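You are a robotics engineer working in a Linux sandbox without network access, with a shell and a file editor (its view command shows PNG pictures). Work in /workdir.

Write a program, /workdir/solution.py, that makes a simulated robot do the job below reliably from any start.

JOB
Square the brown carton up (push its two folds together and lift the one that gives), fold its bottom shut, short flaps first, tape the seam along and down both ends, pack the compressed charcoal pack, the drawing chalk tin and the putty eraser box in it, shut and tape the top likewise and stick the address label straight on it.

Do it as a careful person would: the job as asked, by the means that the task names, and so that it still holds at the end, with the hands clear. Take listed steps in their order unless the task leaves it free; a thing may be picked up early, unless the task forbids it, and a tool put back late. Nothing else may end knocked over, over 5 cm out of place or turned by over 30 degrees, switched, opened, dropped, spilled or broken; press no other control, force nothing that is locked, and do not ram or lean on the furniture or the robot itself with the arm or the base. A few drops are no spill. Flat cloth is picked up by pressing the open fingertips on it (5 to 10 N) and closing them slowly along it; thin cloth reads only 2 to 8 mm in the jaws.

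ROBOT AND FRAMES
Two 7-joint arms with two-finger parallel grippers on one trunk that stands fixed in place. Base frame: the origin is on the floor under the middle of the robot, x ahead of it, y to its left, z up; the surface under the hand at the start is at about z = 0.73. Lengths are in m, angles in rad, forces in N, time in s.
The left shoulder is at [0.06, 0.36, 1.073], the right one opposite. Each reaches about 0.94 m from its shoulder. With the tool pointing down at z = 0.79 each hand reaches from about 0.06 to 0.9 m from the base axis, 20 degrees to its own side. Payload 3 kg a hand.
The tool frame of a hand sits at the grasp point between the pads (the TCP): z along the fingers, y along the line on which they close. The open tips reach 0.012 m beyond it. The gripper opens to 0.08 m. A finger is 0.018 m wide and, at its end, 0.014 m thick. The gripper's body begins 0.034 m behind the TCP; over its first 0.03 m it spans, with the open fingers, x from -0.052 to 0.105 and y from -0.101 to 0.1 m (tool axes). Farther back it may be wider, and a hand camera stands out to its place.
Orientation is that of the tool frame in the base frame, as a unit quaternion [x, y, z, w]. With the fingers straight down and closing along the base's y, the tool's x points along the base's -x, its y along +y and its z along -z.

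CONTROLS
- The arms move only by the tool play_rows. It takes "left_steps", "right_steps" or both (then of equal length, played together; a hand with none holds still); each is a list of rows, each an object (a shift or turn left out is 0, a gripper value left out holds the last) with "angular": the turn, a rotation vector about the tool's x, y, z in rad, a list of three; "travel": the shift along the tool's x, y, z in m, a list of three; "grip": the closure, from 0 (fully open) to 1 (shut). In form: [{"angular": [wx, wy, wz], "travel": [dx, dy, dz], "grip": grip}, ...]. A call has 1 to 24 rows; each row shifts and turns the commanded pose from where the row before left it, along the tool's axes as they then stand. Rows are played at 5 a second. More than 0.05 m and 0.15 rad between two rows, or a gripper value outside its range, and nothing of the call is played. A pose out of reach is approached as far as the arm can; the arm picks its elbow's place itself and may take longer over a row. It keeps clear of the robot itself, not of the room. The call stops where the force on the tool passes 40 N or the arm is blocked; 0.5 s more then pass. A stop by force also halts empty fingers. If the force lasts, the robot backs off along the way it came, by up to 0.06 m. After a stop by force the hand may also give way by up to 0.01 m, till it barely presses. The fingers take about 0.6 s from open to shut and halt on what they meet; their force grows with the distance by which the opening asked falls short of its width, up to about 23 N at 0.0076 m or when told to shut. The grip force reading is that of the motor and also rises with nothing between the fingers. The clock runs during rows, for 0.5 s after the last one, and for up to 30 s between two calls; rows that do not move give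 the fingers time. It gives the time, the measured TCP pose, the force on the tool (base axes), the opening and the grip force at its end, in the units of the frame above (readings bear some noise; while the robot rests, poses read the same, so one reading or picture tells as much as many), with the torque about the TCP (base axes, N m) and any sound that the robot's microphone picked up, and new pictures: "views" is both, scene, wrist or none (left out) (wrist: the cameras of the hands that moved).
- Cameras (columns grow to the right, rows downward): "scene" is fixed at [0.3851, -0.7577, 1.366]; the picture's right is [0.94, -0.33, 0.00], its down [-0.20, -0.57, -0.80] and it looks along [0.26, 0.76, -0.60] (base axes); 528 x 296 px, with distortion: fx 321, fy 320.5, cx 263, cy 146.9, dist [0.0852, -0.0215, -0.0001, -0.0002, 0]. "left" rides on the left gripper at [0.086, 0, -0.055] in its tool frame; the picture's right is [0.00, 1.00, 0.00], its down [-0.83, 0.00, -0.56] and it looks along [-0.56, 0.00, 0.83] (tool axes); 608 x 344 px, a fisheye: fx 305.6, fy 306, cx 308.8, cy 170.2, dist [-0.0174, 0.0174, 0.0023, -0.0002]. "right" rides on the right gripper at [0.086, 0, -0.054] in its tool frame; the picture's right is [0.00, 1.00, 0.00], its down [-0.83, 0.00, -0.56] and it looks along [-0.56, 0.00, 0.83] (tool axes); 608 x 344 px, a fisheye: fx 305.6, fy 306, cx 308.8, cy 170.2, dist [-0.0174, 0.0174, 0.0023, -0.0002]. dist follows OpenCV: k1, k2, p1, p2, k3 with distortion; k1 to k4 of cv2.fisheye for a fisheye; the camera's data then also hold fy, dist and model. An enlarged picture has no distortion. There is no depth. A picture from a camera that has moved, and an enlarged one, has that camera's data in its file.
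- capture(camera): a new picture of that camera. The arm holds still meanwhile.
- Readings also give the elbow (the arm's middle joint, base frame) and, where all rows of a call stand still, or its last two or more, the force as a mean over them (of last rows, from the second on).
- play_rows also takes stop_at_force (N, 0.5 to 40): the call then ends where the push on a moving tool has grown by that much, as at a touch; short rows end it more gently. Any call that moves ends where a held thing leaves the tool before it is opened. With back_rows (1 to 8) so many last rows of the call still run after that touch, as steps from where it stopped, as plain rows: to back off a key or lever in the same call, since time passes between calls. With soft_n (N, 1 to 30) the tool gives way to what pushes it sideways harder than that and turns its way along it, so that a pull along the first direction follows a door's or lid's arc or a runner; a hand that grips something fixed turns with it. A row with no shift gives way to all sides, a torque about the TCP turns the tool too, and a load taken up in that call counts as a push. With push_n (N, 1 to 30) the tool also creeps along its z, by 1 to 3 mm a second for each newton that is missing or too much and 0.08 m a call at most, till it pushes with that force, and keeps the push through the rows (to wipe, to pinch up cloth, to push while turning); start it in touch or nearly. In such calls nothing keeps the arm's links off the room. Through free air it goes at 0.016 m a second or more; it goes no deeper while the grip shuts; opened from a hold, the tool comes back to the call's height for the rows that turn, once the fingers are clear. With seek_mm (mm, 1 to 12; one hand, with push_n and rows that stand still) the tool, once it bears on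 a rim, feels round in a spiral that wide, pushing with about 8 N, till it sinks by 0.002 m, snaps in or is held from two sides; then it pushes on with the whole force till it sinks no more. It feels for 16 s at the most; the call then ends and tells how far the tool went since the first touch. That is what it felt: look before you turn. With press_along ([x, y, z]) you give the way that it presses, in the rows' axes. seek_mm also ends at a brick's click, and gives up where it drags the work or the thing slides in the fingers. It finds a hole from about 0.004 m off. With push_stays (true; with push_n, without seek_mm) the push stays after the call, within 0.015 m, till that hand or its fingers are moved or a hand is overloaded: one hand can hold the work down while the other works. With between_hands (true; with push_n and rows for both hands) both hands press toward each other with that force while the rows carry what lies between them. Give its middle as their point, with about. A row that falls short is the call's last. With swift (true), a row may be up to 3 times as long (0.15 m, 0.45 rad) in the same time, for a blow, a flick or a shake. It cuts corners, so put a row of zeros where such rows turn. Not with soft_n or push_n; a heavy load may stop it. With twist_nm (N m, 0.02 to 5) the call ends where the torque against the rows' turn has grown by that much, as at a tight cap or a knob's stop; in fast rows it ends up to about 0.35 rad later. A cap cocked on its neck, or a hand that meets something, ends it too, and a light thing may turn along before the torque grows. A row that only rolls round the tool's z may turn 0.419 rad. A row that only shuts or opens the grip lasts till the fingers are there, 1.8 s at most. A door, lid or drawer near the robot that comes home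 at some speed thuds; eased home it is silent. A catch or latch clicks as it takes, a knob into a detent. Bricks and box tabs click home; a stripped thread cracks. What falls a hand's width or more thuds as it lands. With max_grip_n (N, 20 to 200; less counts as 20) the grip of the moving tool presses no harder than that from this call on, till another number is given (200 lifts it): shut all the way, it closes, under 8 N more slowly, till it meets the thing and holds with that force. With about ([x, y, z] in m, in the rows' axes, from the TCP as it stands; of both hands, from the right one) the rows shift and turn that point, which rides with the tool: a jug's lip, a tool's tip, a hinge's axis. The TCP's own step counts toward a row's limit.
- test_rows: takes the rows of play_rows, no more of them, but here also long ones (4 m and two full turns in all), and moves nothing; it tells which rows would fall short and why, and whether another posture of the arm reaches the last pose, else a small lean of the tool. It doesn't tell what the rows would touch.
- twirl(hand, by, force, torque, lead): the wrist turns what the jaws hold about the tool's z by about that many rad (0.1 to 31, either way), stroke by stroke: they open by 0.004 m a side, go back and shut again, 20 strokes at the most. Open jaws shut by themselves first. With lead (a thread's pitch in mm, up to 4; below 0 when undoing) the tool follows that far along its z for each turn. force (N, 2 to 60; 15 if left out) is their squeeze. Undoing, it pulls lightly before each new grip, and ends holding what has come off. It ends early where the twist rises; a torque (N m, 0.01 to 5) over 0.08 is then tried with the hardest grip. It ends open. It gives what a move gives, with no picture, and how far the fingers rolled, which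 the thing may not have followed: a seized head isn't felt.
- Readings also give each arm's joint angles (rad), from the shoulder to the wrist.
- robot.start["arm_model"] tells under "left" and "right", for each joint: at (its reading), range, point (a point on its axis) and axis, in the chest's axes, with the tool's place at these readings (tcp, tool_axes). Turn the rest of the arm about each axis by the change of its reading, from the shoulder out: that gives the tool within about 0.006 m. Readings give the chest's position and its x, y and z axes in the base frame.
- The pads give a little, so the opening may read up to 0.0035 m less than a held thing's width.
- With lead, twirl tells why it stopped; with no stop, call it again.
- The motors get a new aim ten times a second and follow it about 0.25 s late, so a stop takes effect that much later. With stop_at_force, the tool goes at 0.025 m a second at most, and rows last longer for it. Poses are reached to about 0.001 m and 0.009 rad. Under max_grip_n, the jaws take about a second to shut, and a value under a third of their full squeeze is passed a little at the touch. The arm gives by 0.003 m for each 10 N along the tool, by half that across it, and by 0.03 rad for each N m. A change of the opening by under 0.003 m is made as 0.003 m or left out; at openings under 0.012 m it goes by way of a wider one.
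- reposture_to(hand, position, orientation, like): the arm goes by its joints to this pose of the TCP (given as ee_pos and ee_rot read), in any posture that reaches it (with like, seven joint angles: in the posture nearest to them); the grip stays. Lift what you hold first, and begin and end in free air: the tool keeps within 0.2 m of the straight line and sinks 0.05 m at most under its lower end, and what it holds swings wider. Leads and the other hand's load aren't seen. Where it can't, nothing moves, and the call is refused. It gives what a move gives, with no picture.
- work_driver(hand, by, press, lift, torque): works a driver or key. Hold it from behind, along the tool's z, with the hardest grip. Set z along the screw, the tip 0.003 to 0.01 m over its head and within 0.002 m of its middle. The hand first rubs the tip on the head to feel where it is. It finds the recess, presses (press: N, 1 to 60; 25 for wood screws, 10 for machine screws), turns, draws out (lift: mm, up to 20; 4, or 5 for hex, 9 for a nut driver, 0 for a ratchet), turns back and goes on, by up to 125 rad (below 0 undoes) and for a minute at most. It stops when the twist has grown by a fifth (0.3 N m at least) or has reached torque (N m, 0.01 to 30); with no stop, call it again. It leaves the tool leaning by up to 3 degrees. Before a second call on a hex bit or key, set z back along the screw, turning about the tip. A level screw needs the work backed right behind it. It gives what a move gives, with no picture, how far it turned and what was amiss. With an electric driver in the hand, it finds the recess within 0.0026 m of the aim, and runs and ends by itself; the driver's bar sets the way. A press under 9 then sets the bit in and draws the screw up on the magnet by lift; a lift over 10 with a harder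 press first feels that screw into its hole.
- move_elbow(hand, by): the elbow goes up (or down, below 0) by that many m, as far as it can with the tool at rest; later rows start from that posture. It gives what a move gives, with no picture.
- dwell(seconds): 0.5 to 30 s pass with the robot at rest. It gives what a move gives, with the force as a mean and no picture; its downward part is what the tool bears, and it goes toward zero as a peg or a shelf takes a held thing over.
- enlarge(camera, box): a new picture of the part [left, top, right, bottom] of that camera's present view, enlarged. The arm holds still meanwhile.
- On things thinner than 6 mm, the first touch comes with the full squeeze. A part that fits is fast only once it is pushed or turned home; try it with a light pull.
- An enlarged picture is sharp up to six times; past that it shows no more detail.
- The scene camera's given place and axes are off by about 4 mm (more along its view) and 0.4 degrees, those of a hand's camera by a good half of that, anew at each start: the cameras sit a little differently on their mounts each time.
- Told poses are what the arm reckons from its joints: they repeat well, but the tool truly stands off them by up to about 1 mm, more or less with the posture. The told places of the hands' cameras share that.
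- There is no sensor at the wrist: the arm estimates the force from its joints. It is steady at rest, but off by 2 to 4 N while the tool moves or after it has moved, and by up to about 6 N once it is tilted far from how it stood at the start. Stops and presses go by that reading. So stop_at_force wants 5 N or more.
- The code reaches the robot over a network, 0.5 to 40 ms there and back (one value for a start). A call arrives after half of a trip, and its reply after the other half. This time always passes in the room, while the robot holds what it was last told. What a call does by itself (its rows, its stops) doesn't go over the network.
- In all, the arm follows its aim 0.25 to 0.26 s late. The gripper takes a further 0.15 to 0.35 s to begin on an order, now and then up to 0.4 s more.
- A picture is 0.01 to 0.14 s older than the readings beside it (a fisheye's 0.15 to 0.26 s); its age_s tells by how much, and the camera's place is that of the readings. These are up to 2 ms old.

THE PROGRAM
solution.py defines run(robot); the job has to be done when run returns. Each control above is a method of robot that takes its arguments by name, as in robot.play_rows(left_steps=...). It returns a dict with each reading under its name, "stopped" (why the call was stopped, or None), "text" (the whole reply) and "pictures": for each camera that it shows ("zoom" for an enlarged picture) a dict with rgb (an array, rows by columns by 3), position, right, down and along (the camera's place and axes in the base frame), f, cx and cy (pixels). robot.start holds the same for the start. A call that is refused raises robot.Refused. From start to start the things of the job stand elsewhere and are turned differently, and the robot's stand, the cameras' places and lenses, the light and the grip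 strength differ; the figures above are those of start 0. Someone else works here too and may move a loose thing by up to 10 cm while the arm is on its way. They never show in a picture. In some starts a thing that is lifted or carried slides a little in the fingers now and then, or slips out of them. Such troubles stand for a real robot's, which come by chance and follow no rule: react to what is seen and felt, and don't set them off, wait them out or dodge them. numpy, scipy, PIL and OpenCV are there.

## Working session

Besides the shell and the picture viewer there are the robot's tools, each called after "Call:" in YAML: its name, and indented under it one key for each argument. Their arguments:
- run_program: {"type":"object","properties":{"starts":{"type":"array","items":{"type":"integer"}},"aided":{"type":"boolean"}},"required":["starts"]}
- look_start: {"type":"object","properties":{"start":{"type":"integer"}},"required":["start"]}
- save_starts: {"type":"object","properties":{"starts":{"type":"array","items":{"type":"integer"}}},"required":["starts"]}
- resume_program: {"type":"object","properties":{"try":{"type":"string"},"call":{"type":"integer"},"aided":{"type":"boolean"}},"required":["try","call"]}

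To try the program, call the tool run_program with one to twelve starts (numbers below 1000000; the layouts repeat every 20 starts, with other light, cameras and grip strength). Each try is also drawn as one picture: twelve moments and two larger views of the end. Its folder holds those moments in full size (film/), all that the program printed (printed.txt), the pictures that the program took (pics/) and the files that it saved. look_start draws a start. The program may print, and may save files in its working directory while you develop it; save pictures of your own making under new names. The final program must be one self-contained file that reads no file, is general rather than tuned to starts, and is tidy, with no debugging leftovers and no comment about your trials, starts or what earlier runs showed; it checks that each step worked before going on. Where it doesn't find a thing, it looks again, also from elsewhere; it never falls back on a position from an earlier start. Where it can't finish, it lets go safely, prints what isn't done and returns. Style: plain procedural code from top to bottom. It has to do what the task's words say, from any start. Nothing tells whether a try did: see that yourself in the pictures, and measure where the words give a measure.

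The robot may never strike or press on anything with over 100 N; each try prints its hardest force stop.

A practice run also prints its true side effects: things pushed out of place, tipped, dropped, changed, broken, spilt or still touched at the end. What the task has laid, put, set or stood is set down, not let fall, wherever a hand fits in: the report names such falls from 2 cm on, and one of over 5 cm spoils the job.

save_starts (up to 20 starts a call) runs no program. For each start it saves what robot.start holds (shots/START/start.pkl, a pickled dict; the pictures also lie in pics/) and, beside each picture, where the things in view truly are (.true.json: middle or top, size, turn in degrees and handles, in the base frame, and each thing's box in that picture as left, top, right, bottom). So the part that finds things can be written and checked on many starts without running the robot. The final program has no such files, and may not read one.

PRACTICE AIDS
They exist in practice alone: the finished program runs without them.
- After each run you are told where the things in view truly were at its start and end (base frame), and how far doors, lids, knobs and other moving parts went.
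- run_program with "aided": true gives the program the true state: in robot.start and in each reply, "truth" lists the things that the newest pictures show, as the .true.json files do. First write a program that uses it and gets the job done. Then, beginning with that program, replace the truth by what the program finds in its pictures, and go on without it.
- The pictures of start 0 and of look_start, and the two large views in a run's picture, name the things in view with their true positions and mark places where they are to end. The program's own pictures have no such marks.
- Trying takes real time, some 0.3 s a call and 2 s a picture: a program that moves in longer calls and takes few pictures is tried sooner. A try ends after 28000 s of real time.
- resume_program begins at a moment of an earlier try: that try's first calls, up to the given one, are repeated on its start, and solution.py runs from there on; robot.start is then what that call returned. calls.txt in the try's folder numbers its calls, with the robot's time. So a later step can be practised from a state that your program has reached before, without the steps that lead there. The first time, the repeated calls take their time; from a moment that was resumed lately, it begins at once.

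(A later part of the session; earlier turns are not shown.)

```bash
cd /workdir && cat src/a_head.py src/b_shapes.py src/c_robot.py
```

```text
"""Makes up a carton, packs it, tapes it and labels it with two arms.

Poses are 4 x 4 matrices in the base frame. Lengths are in m, angles in degrees, forces in N.
A carton's frame lies in the middle of its four walls, x along the seam and z up.
"""
import re

import cv2
import numpy as np
from scipy.optimize import least_squares
from scipy.spatial.transform import Rotation

LEFT, RIGHT = "left", "right"
HANDS = (LEFT, RIGHT)
SIDE = {LEFT: 1, RIGHT: -1}
X, Y, Z = np.eye(3)
TABLE = 0.73
TIP = 0.012                    # the fingertips reach this far beyond the TCP
FINGER_HALF = 0.009
JAWS = 0.08
WRIST = 0.207                  # behind the TCP
ARM = 0.77                     # from the shoulder to the wrist, at the most
CAMERA = np.array([0.086, 0, -0.055])      # in the tool's frame
OVERHEAD = TABLE + 0.31        # a hand this high clears the carton on its open flaps

CARD = 0.0035
HALF_LENGTH, HALF_WIDTH = 0.11, 0.08       # inside
LONG_HINGE, SHORT_HINGE = 0.0455, 0.042    # above the middle of the walls
LONG_FLAP, SHORT_FLAP = 0.0815, 0.08
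ON_FLAPS = LONG_HINGE + LONG_FLAP          # height of the middle while it stands on open flaps
ON_BOTTOM = LONG_HINGE + CARD / 2
LID = LONG_HINGE + CARD
FLAT_HALF = HALF_LENGTH + HALF_WIDTH
FLAP_RESTS = ((0, 0), (0, 88), (-48, 0), (-48, 88), (25, 88), (53, 88), (90, 90))      # of the long and the short ones
FOLD_GAP = 0.05                # the jaws' opening while they square the carton up
ASKEW = -40                    # the carton's turn at which each hand reaches one short flap

ROLL_RADIUS, ROLL_HALF = 0.055, 0.023      # the tape gun's frame is in the middle of its roll, z toward the hub
ROLL_HEIGHT = 0.027            # while the gun lies on its side
HUB_RADIUS, ROLLER_RADIUS = 0.037, 0.012
ROLLER = np.array([0.105, -0.0602, 0.005])
HANDLE = np.array([-0.072, -0.0257, 0.001])       # where it is held: near the roll, or the gun droops
HANDLE_BOX = ((-0.188, -0.0362, -0.012), (-0.06, -0.0162, 0.013))
GUN_RESTS = ((0, 0), (180, 0), (-90, -20), (-90, 10), (-90, 45), (-90, 180))     # tilt and pitch
BOTTOM_TAPE_END, TOP_TAPE_END = 0.054, 0.049       # how far the roller goes down each end

BOARD = TABLE + 0.018
GOODS = {"charcoal pack": ("print", (0.13, 0.05, 0.024)),
         "chalk tin": ("teal", (0.095, 0.046, 0.022)),
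         "eraser box": ("yellow", (0.066, 0.044, 0.034))}
HOLDS = {"charcoal pack": (0.009, 15), "chalk tin": (0.011, 15), "eraser box": (0.011, 10)}    # depth and lean of the fingers
LABEL_SIZE = (0.114, 0.076)
LABEL_TOP = TABLE + 0.075
LABEL_TAB = LABEL_SIZE[0] / 3  # the end that is held and bends up

STATE = {}


class Trouble(Exception):
    """A step did not go as it should."""


class Slip(Trouble):
    """A held thing has moved in the jaws, or left them."""


# ---------------------------------------------------------------- geometry

def shift(x=0.0, y=0.0, z=0.0):
    pose = np.eye(4)
    pose[:3, 3] = x, y, z
    return pose


def turn(axis, degrees):
    pose = np.eye(4)
    pose[:3, :3] = Rotation.from_rotvec(np.radians(degrees) * axis).as_matrix()
    return pose


def placed(x, y, z, yaw):
    return shift(x, y, z) @ turn(Z, yaw)


def raised(pose, height):
    return shift(z=height) @ pose


def apply(pose, points):
    return np.asarray(points, float) @ pose[:3, :3].T + pose[:3, 3]


def yaw_of(pose):
    return np.degrees(np.arctan2(pose[1, 0], pose[0, 0]))


def wrap(degrees, period=360):
    return (degrees + period / 2) % period - period / 2


def sin(degrees):
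    return np.sin(np.radians(degrees))


def cos(degrees):
    return np.cos(np.radians(degrees))


def rotation_between(a, b):
    return Rotation.from_matrix(a[:3, :3].T @ b[:3, :3]).as_rotvec()


def apart(a, b):
    """Distance and angle between two poses."""
    return np.linalg.norm(a[:3, 3] - b[:3, 3]), np.degrees(np.linalg.norm(rotation_between(a, b)))


def blend(a, b, share):
    pose = a @ turn(rotation_between(a, b), np.degrees(share))
    pose[:3, 3] = a[:3, 3] + share * (b[:3, 3] - a[:3, 3])
    return pose


DOWN = turn(Y, 180)            # fingers down, the hand's camera toward -x
GUN_GRIP = shift(*HANDLE) @ DOWN
SHOULDER = {hand: np.array([0.06, SIDE[hand] * 0.36, 1.073]) for hand in HANDS}
REST = {LEFT: shift(0.48, 0.16, 1.1) @ DOWN, RIGHT: shift(0.48, -0.58, 1.1) @ DOWN}


def fingertip(point, attitude, along_x=0.0, along_y=0.0):
    """The tool pose that puts a spot of the fingertips' plane at a point."""
    return shift(*point) @ attitude @ DOWN @ shift(-along_x, -along_y, -TIP)


def overreach(hand, pose):
    """How much nearer to the shoulder a pose has to come to be within reach, as a level vector."""
    out = apply(pose, (0, 0, -WRIST)) - SHOULDER[hand]
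    level = np.hypot(*out[:2])
    return max(0, level - np.sqrt(ARM ** 2 - out[2] ** 2)) / level * out * (1, 1, 0)


def within_reach(hand, pose):
    return shift(*-overreach(hand, pose)) @ pose


def lean_to_reach(x, y):
    """How far the right hand has to lean to get to a spot near the table."""
    return np.degrees(np.arcsin(min(0.75, np.linalg.norm(overreach(RIGHT, shift(x + 0.02, y, TABLE) @ DOWN)) / WRIST)))


def lookout(point, heading, distance, dip, bank):
    """The tool pose whose camera has a point in the part of its picture that the fingers leave free."""
    eye = placed(*point, heading) @ turn(Y, dip) @ shift(-distance) @ turn(X, bank)
    return eye @ turn(Y, -64) @ DOWN @ shift(*-CAMERA)


# ---------------------------------------------------------------- where the hands go on the carton

def near_fold_stop(corner, squeeze=0.0):
    """Both fingers against the flat carton's near fold, giving room as the wall over it rises."""
    room = max(0, 0.042 + (CARD - 0.058 * cos(corner)) / sin(corner))
    lean = np.interp(corner, (20, 40), (7, 0))
    return fingertip((squeeze - room, 0, 0.0012 + 2 * FINGER_HALF * sin(lean)), turn(Y, -lean), -FINGER_HALF)


def far_fold_lift(corner, squeeze=0.0, press=0.0, lean=25):
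    """The far fold in the nook of one leaning finger; measured from the near fold, like near_fold_stop."""
    point = (2 * HALF_LENGTH + 2 * HALF_WIDTH * cos(corner) + 0.001 * sin(corner) - squeeze, 0,
             CARD + 2 * HALF_WIDTH * sin(corner) - 0.001 - press)
    return fingertip(point, turn(Y, np.interp(corner, (50, 90), (lean, 3))) @ turn(Z, 90), 0, -FOLD_GAP / 2)


def fold_hold(hand, corner, squeeze=0.0, **lift):
    return near_fold_stop(corner, squeeze) if hand == LEFT else far_fold_lift(corner, squeeze, **lift)


def flap_pinch(side, outward):
    """Jaws on the edge of a long flap that leans outward by that angle."""
    hinge = shift(0, side * HALF_WIDTH, LONG_HINGE) @ turn(X, -side * outward)
    return hinge @ shift(0, side * CARD / 2, LONG_FLAP - 0.016) @ DOWN


def short_flap_push(hand, angle):
    """One finger of the open hand on the outside of a short flap that is folded in by that angle."""
    end = -SIDE[hand]
    hinge = shift(end * HALF_LENGTH, 0, SHORT_HINGE) @ turn(Y, -end * angle)
    point = apply(hinge, (end * 0.0115, 0, 0.05))
    return shift(*point) @ turn(Y, end * 25) @ turn(Z, 90) @ DOWN @ shift(0, -end * 0.047, -0.005)


def short_flap_pinch(hand):
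    """Jaws astride an end of the carton, to squeeze its short flap toward the inside of the wall."""
    end = -SIDE[hand]
    return fingertip((end * (HALF_LENGTH + CARD), 0, 0), turn(Y, end * 25) @ turn(Z, 90), 0, -end * 0.0135)


def long_flap_push(hand, angle, reach):
    """Both fingers on the outside of a long flap that is folded in by that angle."""
    point = apply(shift(-HALF_WIDTH, 0, LONG_HINGE) @ turn(Y, angle), (-0.0145, 0, reach))
    return turn(Z, -90 * SIDE[hand]) @ shift(*point) @ turn(Y, -35) @ DOWN @ shift(z=-0.003)


def long_flap_spread(hand, outward, reach=0.06):
    """Both fingers on the inside of a long flap that leans outward by that angle."""
    point = apply(shift(-HALF_WIDTH, 0, LONG_HINGE) @ turn(Y, -outward), (0, 0, reach))
    return turn(Z, -90 * SIDE[hand]) @ fingertip(point, turn(Y, -20), FINGER_HALF)


def seam_hold(height, along=-0.06):
    """A finger on each long flap, beside the seam."""
    return fingertip((along, 0, LID + height), turn(Y, -25), FINGER_HALF)


def side_hold(height):
    """Both fingers on the left long flap, out of the tape gun's way."""
    return turn(Z, -90) @ fingertip((-0.062, 0, LID + height), turn(Y, -35), FINGER_HALF)


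def wall_press(hand, gap, roll, lean):
    """Fingertips end on against a long wall. At roll 0 the cameras hang down; lean lifts the wrists."""
    point = (-HALF_WIDTH - CARD - gap - FINGER_HALF * abs(sin(lean)), 0, 0)
    return turn(Y, roll) @ turn(Z, -90 * SIDE[hand]) @ fingertip(point, turn(Y, lean - 90))


def roller_at(along, height, lean):
    """The tape gun's frame with its roller over the seam and its handle leaning toward the robot."""
    upright = np.eye(4)
    upright[:3, :3] = np.column_stack([-Z, X, -Y])
    return shift(along, 0, LID + height) @ turn(Y, -lean) @ upright @ shift(*-ROLLER)


def label_hold(crease, pitch):
    """Jaws on the label's tab, pitched down along the label; crease is the frame where the tab ends."""
    return crease @ turn(Y, pitch - 90) @ turn(Z, -90) @ DOWN @ shift(z=-0.02 - TIP)


def label_pin(height):
    """One finger of the open right hand on the label's far end, leaning away from the left hand."""
    return turn(Z, -90) @ fingertip((0.015, LABEL_TAB, height), turn(Y, 45), -FINGER_HALF, -0.047)


# ---------------------------------------------------------------- shapes, as arrays of four-cornered faces

BLOCK_FACES = np.array([[[int(bit) for bit in f"{corner:03b}"] for corner in face] for face in
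                        ((0, 1, 3, 2), (4, 5, 7, 6), (0, 1, 5, 4), (2, 3, 7, 6), (0, 2, 6, 4), (1, 3, 7, 5))])


def block(pose, low, high):
    return apply(pose, np.where(BLOCK_FACES, high, low))


def carton_shape(corner=90, upper=(0, 0, 0, 0), lower=0):
    """corner is the angle between the walls; upper, how far the left, right, far and near flaps are folded in."""
    x, y = HALF_WIDTH * cos(corner), HALF_WIDTH * sin(corner)
    walls = ((placed(x, y, 0, 0), HALF_LENGTH, LONG_HINGE, LONG_FLAP),
             (placed(-x, -y, 0, 180), HALF_LENGTH, LONG_HINGE, LONG_FLAP),
             (placed(HALF_LENGTH, 0, 0, corner - 180), HALF_WIDTH, SHORT_HINGE, SHORT_FLAP),
             (placed(-HALF_LENGTH, 0, 0, corner), HALF_WIDTH, SHORT_HINGE, SHORT_FLAP))
    faces = []
    for (wall, half, hinge, flap), fold in zip(walls, upper):
        faces.append(block(wall, (-half, 0, -hinge), (half, CARD, hinge)))
        for end, angle in ((wall, fold), (wall @ turn(Y, 180), lower)):
            faces.append(block(end @ shift(z=hinge) @ turn(X, angle), (0.002 - half, 0, 0), (half - 0.002, CARD, flap)))
    return np.concatenate(faces)


def lying_frame(x, y, yaw, corner):
    """The carton's frame when it lies on the long wall whose middle is at x, y."""
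    return placed(x, y, TABLE + CARD, yaw) @ turn(X, 90) @ shift(HALF_WIDTH * cos(corner), HALF_WIDTH * sin(corner))


def lying_shape(x, y, yaw, corner):
    return apply(lying_frame(x, y, yaw, corner), carton_shape(corner))


def flat_shape(x, y, yaw, corner=2):
    """The flat carton, with the middle between its two folds at x, y."""
    return lying_shape(x - HALF_WIDTH * cos(yaw), y - HALF_WIDTH * sin(yaw), yaw, corner)


def standing_shape(x, y, yaw, corner, *upper):
    return apply(placed(x, y, TABLE + ON_FLAPS, yaw), carton_shape(corner, upper))


def upright_shape(x, y, yaw, corner, *upper):
    return apply(placed(x, y, TABLE + ON_BOTTOM, yaw), carton_shape(corner, upper, 90))


def drum(middle, radius, half, sides):
    rim = np.array([(radius * cos(angle), radius * sin(angle), 0) for angle in np.linspace(0, 360, sides + 1)])
    mantle = [(a - half * Z, b - half * Z, b + half * Z, a + half * Z) for a, b in zip(rim, rim[1:])]
    ends = [np.vstack([0 * Z, rim[i:i + 3]]) + end * half * Z for i in range(0, sides, 2) for end in (-1, 1)]
    return np.concatenate([mantle, ends]) + middle


def gun_frame(x, y, yaw, tilt=0, pitch=0):
    """tilt turns the tape gun off its side, and pitch turns it about the axis of its roll."""
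    height = ROLL_RADIUS * abs(sin(tilt)) + ROLL_HEIGHT * abs(cos(tilt))
    return placed(x, y, TABLE + height, yaw) @ turn(X, tilt) @ turn(Z, pitch)


GUN_RED = np.concatenate([block(shift(), *HANDLE_BOX), drum(ROLL_HALF * Z, HUB_RADIUS, 0.001, 18)])
GUN_PLATE = np.array([(x, y, -ROLL_HEIGHT) for x, y in ((-0.075, 0.013), (0.026, 0.015), (0.06, -0.053), (-0.075, -0.044),
                                                       (0.109, -0.058), (0.103, -0.063))])[[[0, 1, 2, 3], [1, 4, 5, 2]]]
GUN_WHOLE = np.concatenate([block(shift(), *HANDLE_BOX), drum(0, ROLL_RADIUS, ROLL_HALF, 18), GUN_PLATE,
                            drum(ROLLER * (1, 1, 0), ROLLER_RADIUS, ROLL_HALF, 6),
                            block(placed(0.042, 0.036, 0, -50), (0, 0, -ROLL_HALF), (0.112, 0.0005, ROLL_HALF))])


def gun_shape(x, y, yaw):
    """The handle and the hub of the tape gun, as it lies on its side."""
    return apply(gun_frame(x, y, yaw), GUN_RED)


def fallen_gun_shape(*numbers):
    return apply(gun_frame(*numbers), GUN_WHOLE)


def sheet_shape(length, width, height):
    """The shape of a level rectangle, by its x, y and yaw."""
    corners = [[(x * length / 2, y * width / 2, 0) for x, y in ((-1, -1), (1, -1), (1, 1), (-1, 1))]]
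    return lambda x, y, yaw: apply(placed(x, y, height, yaw), corners)


def goods_shape(name, foot):
    """The coloured part of a thing whose underside is at that height, by its x, y and yaw."""
    colour, (length, width, height) = GOODS[name]
    if colour == "print":
        return sheet_shape(length - 0.006, width - 0.006, foot + height)
    half = np.array([length / 2 - 0.001, width / 2 - 0.001])
    return lambda x, y, yaw: block(placed(x, y, foot, yaw), (*-half, 0), (*half, height - 0.001))


# ---------------------------------------------------------------- moving

def call(control, **arguments):
    reply = getattr(STATE["robot"], control)(**arguments)
    STATE["readings"].update(reply)
    return reply


def reading(hand, name):
    return STATE["readings"][f"{hand}_{name}"]


def force(hand):
    return np.array(reading(hand, "contact_force"))


def tool(hand):
    pose = shift(*reading(hand, "ee_pos"))
    pose[:3, :3] = Rotation.from_quat(reading(hand, "ee_rot")).as_matrix()
    return pose


def aim(hand):
    return STATE["aim"][hand]


def play(paths, speed=0.22, spin=40, gap=None, touch=None):
    """Takes the hands through their poses in step. With touch, tells whether a push of that force ended the move."""
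    hands = list(paths)
    track = [[aim(hand) for hand in hands]]
    for goals in zip(*paths.values()):
        legs = list(zip(track[-1], goals))
        seconds = max(np.max(np.divide(apart(*leg), (speed, spin))) for leg in legs)
        count = max(1, int(np.ceil(5 * seconds - 1e-6)))
        track += [[blend(*leg, (row + 1) / count) for leg in legs] for row in range(count)]

    for first in range(1, len(track), 24):
        arguments = {"stop_at_force": touch} if touch else {}
        for index, hand in enumerate(hands):
            poses = [row[index] for row in track[first - 1:first + 24]]
            arguments[f"{hand}_steps"] = [
                {"travel": (np.linalg.inv(a) @ b)[:3, 3].tolist(), "angular": rotation_between(a, b).tolist(),
                 **({} if gap is None else {"grip": 1 - gap / JAWS})} for a, b in zip(poses, poses[1:])]
            STATE["aim"][hand] = poses[-1]
        reply = call("play_rows", **arguments)
        STATE["heard"] += reply["text"]
        short = "out of reach" in reply["text"] or any(apart(tool(hand), aim(hand))[0] > 0.025 for hand in hands)
        if reply["stopped"] or short:
            STATE["aim"].update({hand: tool(hand) for hand in hands})
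        if gap is None:
            check_holds(hands, "left the tool" in reply["text"], reply["stopped"] and not touch)
        if "left the tool" in reply["text"] and reply["stopped"]:      # a flap has yielded to the jaws
            rest_of_track = track[first - 1 + int(re.search(r"in row (\d+)", reply["stopped"]).group(1)):]
            return play(dict(zip(hands, zip(*rest_of_track))), speed, spin, gap, touch)
        if touch and reply["stopped"]:
            return True
        expect(not reply["stopped"] and not short, reply["stopped"] or "a pose is out of reach")
    return False


def check_holds(hands, told_of_loss, halted):
    """What a hand has lost is to be looked for under it. Halted fingers have to be shut again to tell."""
    for hand in hands:
        name = STATE["held"][hand]
        if name and (halted or told_of_loss):
            set_jaws(hand, 0)
        if name and (told_of_loss or reading(hand, "opening") < STATE["width"][hand] / 2 - 0.001):
            STATE["width"][hand] = reading(hand, "opening")
            STATE["held"][hand] = name if STATE["width"][hand] > 0.0015 else None      # it may still hang by an edge
            STATE["foot"].pop(name, None)
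            STATE[name] = (*tool(hand)[:2, 3], STATE[name][2])
            raise Slip(f"the {name} slipped out of the jaws")


def move(hand, *poses, **options):
    return play({hand: poses}, **options)


def both(pose_of, rows, **options):
    """Moves both hands through pose_of(hand, *row)."""
    return play({hand: [pose_of(hand, *row) for row in rows] for hand in HANDS}, **options)


def set_jaws(hand, gap):
    move(hand, aim(hand), gap=gap)
    return reading(hand, "opening")


def seize(hand, name, least, most):
    """Shuts the jaws. Tells whether they hold something of the right width."""
    STATE["held"][hand], STATE["width"][hand] = name, 0
    STATE["width"][hand] = set_jaws(hand, 0)
    STATE["held"][hand] = name if least <= STATE["width"][hand] <= most else None
    return bool(STATE["held"][hand])


def release(hand, gap):
    STATE["held"][hand] = None
    set_jaws(hand, gap)


def lean_and_heading(pose):
    """Splits a hand's attitude, so that its wrist can be led round the side on which it turns freely."""
    axis = np.cross(-Z, pose[:3, 2])
    size = np.linalg.norm(axis) + 1e-9
    lean = axis / size * np.degrees(np.arctan2(size, -pose[2, 2]))
    return lean, yaw_of(turn(lean, -1) @ pose @ DOWN)


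def posture(hand, pose):
    """Joint angles for a pose, with the upper arm untwisted and the elbow not out to the left."""
    model = STATE["arm model"][hand]
    home = shift(*model["tcp"])
    home[:3, :3] = np.transpose(model["tool_axes"])

    def misses(joints):
        links = [shift(*STATE["readings"]["chest position"])]
        for point, axis, change in zip(np.array(model["point"]), np.array(model["axis"]), np.degrees(joints - model["at"])):
            links.append(links[-1] @ shift(*point) @ turn(axis, change) @ shift(*-point))
        reached, elbow = links[7] @ home, apply(links[3], model["point"][3])
        return np.r_[(reached - pose)[:3, 3], 0.3 * rotation_between(reached, pose),
                     0.01 * joints[2], 0.3 * max(0, elbow[1] - 0.35)]

    return least_squares(misses, model["at"], bounds=np.transpose(model["range"])).x


def overhead(hand, pose):
    return within_reach(hand, raised(pose, max(0, OVERHEAD + 0.02 - pose[2, 3])))


def straighten(hand, goal):
    """Keeps the elbow clear of the room: untwists the upper arm, and goes by the joints where the left arm folds up."""
    folds_up = hand == LEFT and np.linalg.norm(apply(goal, (0, 0, -WRIST)) - SHOULDER[hand]) < 0.56
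    if not folds_up and abs(reading(hand, "joint angles")[2]) < 0.45:
        return
    if aim(hand)[2, 3] < OVERHEAD:
        move(hand, overhead(hand, aim(hand)))
    pose = overhead(hand, goal) if folds_up else tool(hand)
    try:
        reply = call("reposture_to", hand=hand, position=pose[:3, 3].tolist(), like=posture(hand, pose).tolist(),
                     orientation=Rotation.from_matrix(pose[:3, :3]).as_quat().tolist())
    except STATE["robot"].Refused:
        return
    STATE["aim"][hand] = tool(hand)
    expect(not reply["stopped"], reply["stopped"])


def travel(goals, height=OVERHEAD, gap=None):
    """Takes each hand up to a height, over to its goal and down to it, and lets it settle there."""
    paths = {}
    for hand, goal in goals.items():
        if height >= OVERHEAD and not STATE["held"][hand]:
            straighten(hand, goal)
        ends = [np.r_[pose[:2, 3], max(pose[2, 3], height), np.r_[lean_and_heading(pose)]] for pose in (aim(hand), goal)]
        paths[hand] = [within_reach(hand, shift(*spot[:3]) @ turn(spot[3:6], 1) @ turn(Z, spot[6]) @ DOWN)
                       for spot in np.linspace(*ends, 4)] + [goal] * 3
    play(paths, gap=gap)
    STATE["aim"].update({hand: tool(hand) for hand in goals})


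def rest(*hands):
    goals = {hand: REST[hand] for hand in hands if apart(aim(hand), REST[hand])[0] > 0.01}
    if goals:
        travel(goals)


def clear_hands():
    rest(*HANDS)


def expect(condition, complaint, kind=Trouble):
    if not condition:
        raise kind(complaint)
```

```bash
cd /workdir && cat src/d_vision.py
```

```text
# ---------------------------------------------------------------- seeing

SURE, LIKELY = 0.8, 0.55       # shares of an outline that match


def ramp(values, zero, one):
    return np.clip((values - zero) / (one - zero), 0, 1)


def disc(size):
    return cv2.getStructuringElement(cv2.MORPH_ELLIPSE, (size, size))


def project(view, points):
    """Fisheye pixels of points in the base frame."""
    x, y, z = np.moveaxis(apply(np.linalg.inv(view["camera"]), points), -1, 0)
    radius = np.hypot(x, y) + 1e-9
    angle = np.arctan2(radius, z)
    scale = angle * np.polyval([*view["dist"][3::-1], 1], angle ** 2) / radius
    return np.stack([view["cx"] + view["f"] * x * scale, view["cy"] + view["fy"] * y * scale], axis=-1)


def table_colour(hand, logs):
    """The table's colour in a picture: at first that of the greenest large part, later that of what looks alike."""
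    if hand not in STATE["green"]:
        green = cv2.blur(2 * logs[..., 1] - logs[..., 0] - logs[..., 2], (9, 9))
        STATE["green"][hand] = np.median(logs[np.abs(green - np.percentile(green, 90)) < 0.06], axis=0)
    off = logs - STATE["green"][hand]
    alike = (np.ptp(off, axis=2) < 0.12) & (off[..., 1] > -1)
    if alike.mean() > 0.08:
        STATE["green"][hand] = np.median(logs[alike], axis=0)
    return STATE["green"][hand]


def make_view(hand, picture, tool, opening):
    """A picture with its camera's pose, its colours balanced on the green table, and the fingers blanked out."""
    view = {key: picture[key] for key in ("f", "fy", "cx", "cy", "dist")}
    told = np.eye(4)
    told[:3] = np.column_stack([picture[key] for key in ("right", "down", "along", "position")])
    told[:3, :3] = Rotation.from_matrix(told[:3, :3]).as_matrix()
    view.update(hand=hand, told=told, camera=told @ STATE["mount"][hand])

    logs = np.log(cv2.GaussianBlur(np.asarray(picture["rgb"], np.float32), (0, 0), 0.6) + 3)
    logs = logs - table_colour(hand, logs)
    view.update(red=logs[..., 0] - logs[..., 1] - 0.21, blue=logs[..., 2] - logs[..., 1] - 0.14,
                light=logs.mean(axis=2), hidden=np.zeros(logs.shape[:2], np.uint8))

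    for side in (-1, 1):
        finger = [(x, side * (opening / 2 + y), z) for x in (-0.014, 0.014)
                  for y, z in ((-0.002, 0.015), (0.018, 0.015), (-0.002, -0.034), (0.042, -0.034))]
        cv2.fillConvexPoly(view["hidden"], cv2.convexHull(project(view, apply(tool, finger)).astype(np.int32)), 1)
    return view


def colour_map(view, colour):
    """How well each pixel fits a colour, from 0 to 1; not a number where the fingers hide the view."""
    red, blue, light = view["red"], view["blue"], view["light"]
    yellow = np.minimum(ramp(blue, -0.35, -0.75), ramp(red + 0.3 * blue, 0.06, -0.02))
    if colour == "light":
        fits = light
    elif colour == "tape":     # more orange than card from above, and glossier from the side
        fits = cv2.blur(red - blue + light, (5, 5))
    elif colour == "brown":
        fits = np.minimum(ramp(red, -0.15, 0.13), ramp(blue, -0.1, -0.22)) * (1 - yellow)
    elif colour == "green":
        fits = ramp(np.hypot(red + 0.21, blue + 0.14), 0.18, 0.1)
    elif colour == "red":
        fits = np.minimum(ramp(red, 0.3, 0.8), ramp(red + blue, -0.1, 0.5))
    elif colour == "gun":
        bright = np.fmax(ramp(red - blue, 0.6, 0.9), colour_map(view, "red"))
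        steel = ramp(np.hypot(cv2.blur(red, (3, 3)), cv2.blur(blue, (3, 3))), 0.17, 0.12) * ramp(light, 0.45, 0.3)
        fits = np.maximum(bright, cv2.erode(steel, disc(3)) * cv2.dilate(bright, disc(61)))
    elif colour == "yellow":
        fits = yellow * ramp(red, -0.12, 0)
    elif colour == "teal":
        fits = ramp(red, -0.28, -0.5) * ramp(light, -2.1, -1.7)
    elif colour == "print":
        ground = cv2.morphologyEx(light, cv2.MORPH_OPEN, disc(9))
        tint = cv2.dilate(np.hypot(*(cv2.blur(hue, (5, 5)) for hue in (red, blue))), disc(3))
        fits = ramp(np.exp(light) - np.exp(ground), 0.08, 0.2) * ramp(ground, 0.1, -0.1) * ramp(tint, 0.22, 0.16)
    else:
        fits = ramp(light, 0.15, 0.55) * ramp(np.hypot(red, blue), 0.26, 0.1)
    if colour in ("yellow", "teal", "print", "white", "gun"):
        fits = cv2.morphologyEx(fits, cv2.MORPH_CLOSE, disc({"print": 21, "gun": 15}.get(colour, 9)))
    return np.where(view["hidden"], np.nan, fits).astype(np.float32)


def sample(view, colour, points):
    """The colour's fit at a table of points in the base frame; not a number where they are out of sight."""
    if ("map", colour) not in view:
        view["map", colour] = colour_map(view, colour)
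    pixels = project(view, points).astype(np.float32)
    return cv2.remap(view["map", colour], pixels[..., 0], pixels[..., 1], cv2.INTER_LINEAR, borderValue=np.nan)


def on_edges(faces, edge, share):
    starts, ends = faces.reshape(-1, 3), np.roll(faces, -1, axis=1).reshape(-1, 3)
    return starts[edge] + share[:, None] * (ends - starts)[edge]


def outline(faces, view):
    """Spots on a shape's outline in a view: each one's edge, its share along that edge, and the way outward."""
    eye = view["camera"][:3, 3]
    runs = (np.roll(faces, -1, axis=1) - faces).reshape(-1, 3)
    counts = np.round(np.linalg.norm(runs, axis=1) / 0.008).astype(int)
    edge = np.repeat(np.arange(len(runs)), counts)
    share = np.concatenate([(np.arange(count) + 0.5) / max(count, 1) for count in counts])
    rays = on_edges(faces, edge, share) - eye
    across = np.cross(runs[edge], rays)
    across /= np.linalg.norm(across, axis=1, keepdims=True)
    fences = np.cross(faces - eye, runs.reshape(faces.shape)).reshape(-1, 3)

    def covered(step):
        sides = ((rays + step * across) @ fences.T > 0).reshape(len(rays), -1, 4).sum(axis=2)
        return (sides % 4 == 0).any(axis=1)

    ahead, behind = covered(0.0003) | covered(0.005), covered(-0.0003) | covered(-0.005)
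    keep = ahead != behind
    return edge[keep], share[keep], np.where(ahead[:, None], -across, across)[keep]


def edge_targets(faces, view, colour, span):
    """Where the colour ends near each visible spot of the outline, as (edge, share, way outward, point, offset)."""
    edge, share, outward = outline(faces, view)
    points = on_edges(faces, edge, share)
    offsets = np.arange(-span - 0.004, span + 0.00401, 0.00025)
    profiles = sample(view, colour, points[:, None] + offsets[:, None] * outward[:, None])
    seen = ~np.isnan(profiles[:, np.abs(offsets) < 0.004]).any(axis=1)
    kernel = np.sign(np.arange(16, -17, -1)) * np.hanning(35)[1:-1]
    drops = np.lib.stride_tricks.sliding_window_view(profiles, 33, axis=1) @ kernel / kernel[:16].sum()
    drops = np.nan_to_num(drops) * (1 - 0.3 * np.abs(offsets[16:-16]) / span)
    found = seen & (drops.max(axis=1) > 0.2)
    offset = offsets[16:-16][drops.argmax(axis=1)]
    targets = points + offset[:, None] * outward
    match = (found & (np.abs(offset) < 0.003)).sum() / max(seen.sum(), 0.4 * len(seen), 1)
    return edge[found], share[found], outward[found], targets[found], match


def mount_error(numbers):
    return shift(*numbers[:3]) @ turn(numbers[3:], 1)


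def fit(views, colour, shape, guess, spread, mounts=False):
    """Adjusts a shape's numbers till its outline lies on the colour's edges. Gives them, and the share that matches.

    With mounts, six more numbers for each hand tell how its camera sits off the told place.
    """
    count = len(guess)
    guess = np.r_[guess, np.zeros(12 * mounts)]
    spread = np.r_[spread, np.tile(np.repeat((0.001, 0.1), 3), 2 * mounts)]

    def faces_in_views(steps):
        numbers = guess + steps * spread
        faces = shape(*numbers[:count])
        if not mounts:
            return [faces] * len(views)
        errors = dict(zip(HANDS, numbers[count:].reshape(2, 6)))
        return [apply(view["camera"] @ np.linalg.inv(view["told"] @ mount_error(errors[view["hand"]])), faces)
                for view in views]

    def misses(steps):
        return np.concatenate([steps] + [1000 * np.sum((on_edges(faces, edge, share) - points) * outward, axis=1)
                                         for faces, (edge, share, outward, points, _) in zip(faces_in_views(steps), targets)])

    best = np.zeros(len(guess))
    for span in (0.02, 0.012, 0.006, 0.004):
        targets = [edge_targets(faces, view, colour, span) for faces, view in zip(faces_in_views(best), views)]
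        best = least_squares(misses, best, loss="cauchy", f_scale=200 * span, max_nfev=8).x
    match = np.mean([edge_targets(faces, view, colour, 0.006)[-1] for faces, view in zip(faces_in_views(best), views)])
    return guess + best * spread, match


def search(views, colour, shape, guess, reach, yaws, step):
    """The x, y and yaw on a grid round the guess at which the shape best fits the colour."""
    line = np.arange(-np.ceil(reach / step), np.ceil(reach / step) + 1) * step
    moves = np.array([(x, y, 0) for x in line for y in line if np.hypot(x, y) < reach + step])
    best = (-np.inf, guess)
    for yaw in yaws:
        faces = shape(*guess[:2], guess[2] + yaw, *guess[3:])
        scores = np.zeros(len(moves))
        for view in views:
            edge, share, outward = outline(faces, view)
            pick = np.linspace(0, len(edge) - 1, 60).astype(int)
            points = on_edges(faces, edge[pick], share[pick]) + moves[:, None]
            for side in (-1, 1):
                fits = sample(view, colour, points + side * step * outward[pick])
                scores -= side * np.nan_to_num(fits - 0.5).mean(axis=1)
        if scores.max() > best[0]:
            x, y, _ = moves[scores.argmax()]
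            best = (scores.max(), (guess[0] + x, guess[1] + y, guess[2] + yaw, *guess[3:]))
    return best[1]


def pictures(hands):
    return [make_view(hand, call("capture", camera=hand)["pictures"][hand], tool(hand), reading(hand, "opening"))
            for hand in hands]


def look_at(point, hands, heading, distance, dip, bank=0):
    """Pictures of a point, each hand looking from its own side."""
    travel({hand: within_reach(hand, lookout(point, -SIDE[hand] * heading, distance, dip, bank)) for hand in hands})
    return pictures(hands)


def spot(views, colour, shape, guess, spread, reach=0.13, yaws=range(-30, 31, 10), step=0.012):
    """Fits a shape at the guess, and searches round it where that is no good."""
    numbers, match = fit(views, colour, shape, guess, spread)
    if match > SURE:
        return numbers, match
    searched = fit(views, colour, shape, search(views, colour, shape, guess, reach, yaws, step), spread)
    return searched if searched[1] > match else (numbers, match)


def find_carton(height, *forms):
    """Looks at the carton with both hands' cameras, from further sides if need be.

    A form is a shape, a guess at its angles and their spread. Gives the first shape that fits well, or else the best
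    one, and its numbers.
    """
    for heading, distance, reach, swing in ((45, 0.45, 0.13, 30), (65, 0.5, 0.2, 90), (55, 0.42, 0.3, 90)):
        STATE["views"] = look_at((*STATE["carton"][:2], TABLE + height), HANDS, heading, distance, 46)
        fits = []
        for shape, angles, spread in forms:
            fits.append(spot(STATE["views"], "brown", shape, (*STATE["carton"], *angles), (0.03, 0.03, 10, *spread),
                             reach, range(-swing, swing + 1, 10)))
            if fits[-1][1] > SURE:
                break
        best = np.argmax([match for _, match in fits])
        numbers, match = fits[best]
        if match > LIKELY:
            STATE["carton"] = numbers[:3]
            return forms[best][0], numbers
    raise Trouble("the carton is not seen as it should be")


def find_small(hand, name, colour, shape, reach=0.13):
    """Looks for a thing with one hand's camera, from further sides if need be."""
    x, y, _ = STATE[name]
    for heading, distance, wider in ((0, 0.36, 0), (50, 0.4, 0.05), (-40, 0.5, 0.2)):
        views = look_at((x, y, TABLE + 0.03), [hand], heading, distance, 64)
        numbers, match = spot(views, colour, shape, STATE[name], (0.03, 0.03, 20), reach + wider, range(-180, 180, 15), 0.01)
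        if match > LIKELY:
            STATE[name] = numbers
            return views
    raise Trouble(f"the {name} is not to be seen")


def fit_fallen_gun(views, lie, reach):
    """A pose of the tape gun near one of its rests, and how well it matches; not at all if its handle is not red."""
    numbers, match = spot(views, "gun", fallen_gun_shape, (*STATE["tape gun"], *lie), (0.03, 0.03, 20, 3, 15),
                          reach, range(-180, 180, 15))
    handle = apply(gun_frame(*numbers), [[HANDLE - back * X for back in np.arange(0.015, 0.105, 0.005)]])
    return numbers, match * (np.mean(np.fmax.reduce([sample(view, "red", handle) for view in views]) > 0.5) > 0.6)


def find_gun():
    """The tape gun's x, y, yaw, tilt and pitch, however it has come to rest."""
    views, before = [], STATE["tape gun"]
    for heading, distance, reach in ((20, 0.4, 0.15), (70, 0.42, 0.25), (0, 0.5, 0.3), (50, 0.55, 0.4)):
        views = views[-1:] + look_at((*STATE["tape gun"][:2], TABLE + 0.03), [RIGHT], heading, distance, 60)
        numbers, match = spot(views[-1:], "red", gun_shape, STATE["tape gun"], (0.03, 0.03, 20), reach, range(-180, 180, 15))
        if match > SURE:
            STATE["tape gun"] = (*numbers[:2], wrap(numbers[2]))
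            return (*STATE["tape gun"], 0, 0)
        if len(views) > 1:
            fits = [fit_fallen_gun(views, lie, reach) for lie in GUN_RESTS]
            (x, y, yaw, tilt, pitch), match = max(fits, key=lambda found: found[1])
            if match > 0.2:
                STATE["tape gun"] = (x, y, wrap(yaw + pitch * round(cos(tilt))))
            if match > 0.4:
                return (*STATE["tape gun"], tilt, pitch * abs(round(sin(tilt))))
    if STATE["tape gun"] is before:      # nothing like it was seen here, so the next search is elsewhere
        STATE["tape gun"] = (0.7, -0.35 if before[1] < -0.5 else -0.6, 0)
    raise Trouble("the tape gun is not to be seen")


def hover_over(hand, name, colour, shape, hover_of, gap):
    """Brings a hand close to a thing, till a look from there shows the thing where the hand expects it."""
    for _ in range(4):
        travel({hand: hover_of(*STATE[name])}, TABLE + 0.2, gap)
        STATE["views"] = pictures([hand])
        numbers, match = spot(STATE["views"], colour, shape, STATE[name], (0.03, 0.03, 20), step=0.008)
        if match <= LIKELY:
            find_small(hand, name, colour, shape)
            continue
        distance, angle = apart(hover_of(*numbers), hover_of(*STATE[name]))
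        STATE[name] = numbers
        if distance < 0.012 and angle < 6:
            return numbers
    raise Trouble(f"the {name} is not seen clearly enough")
```

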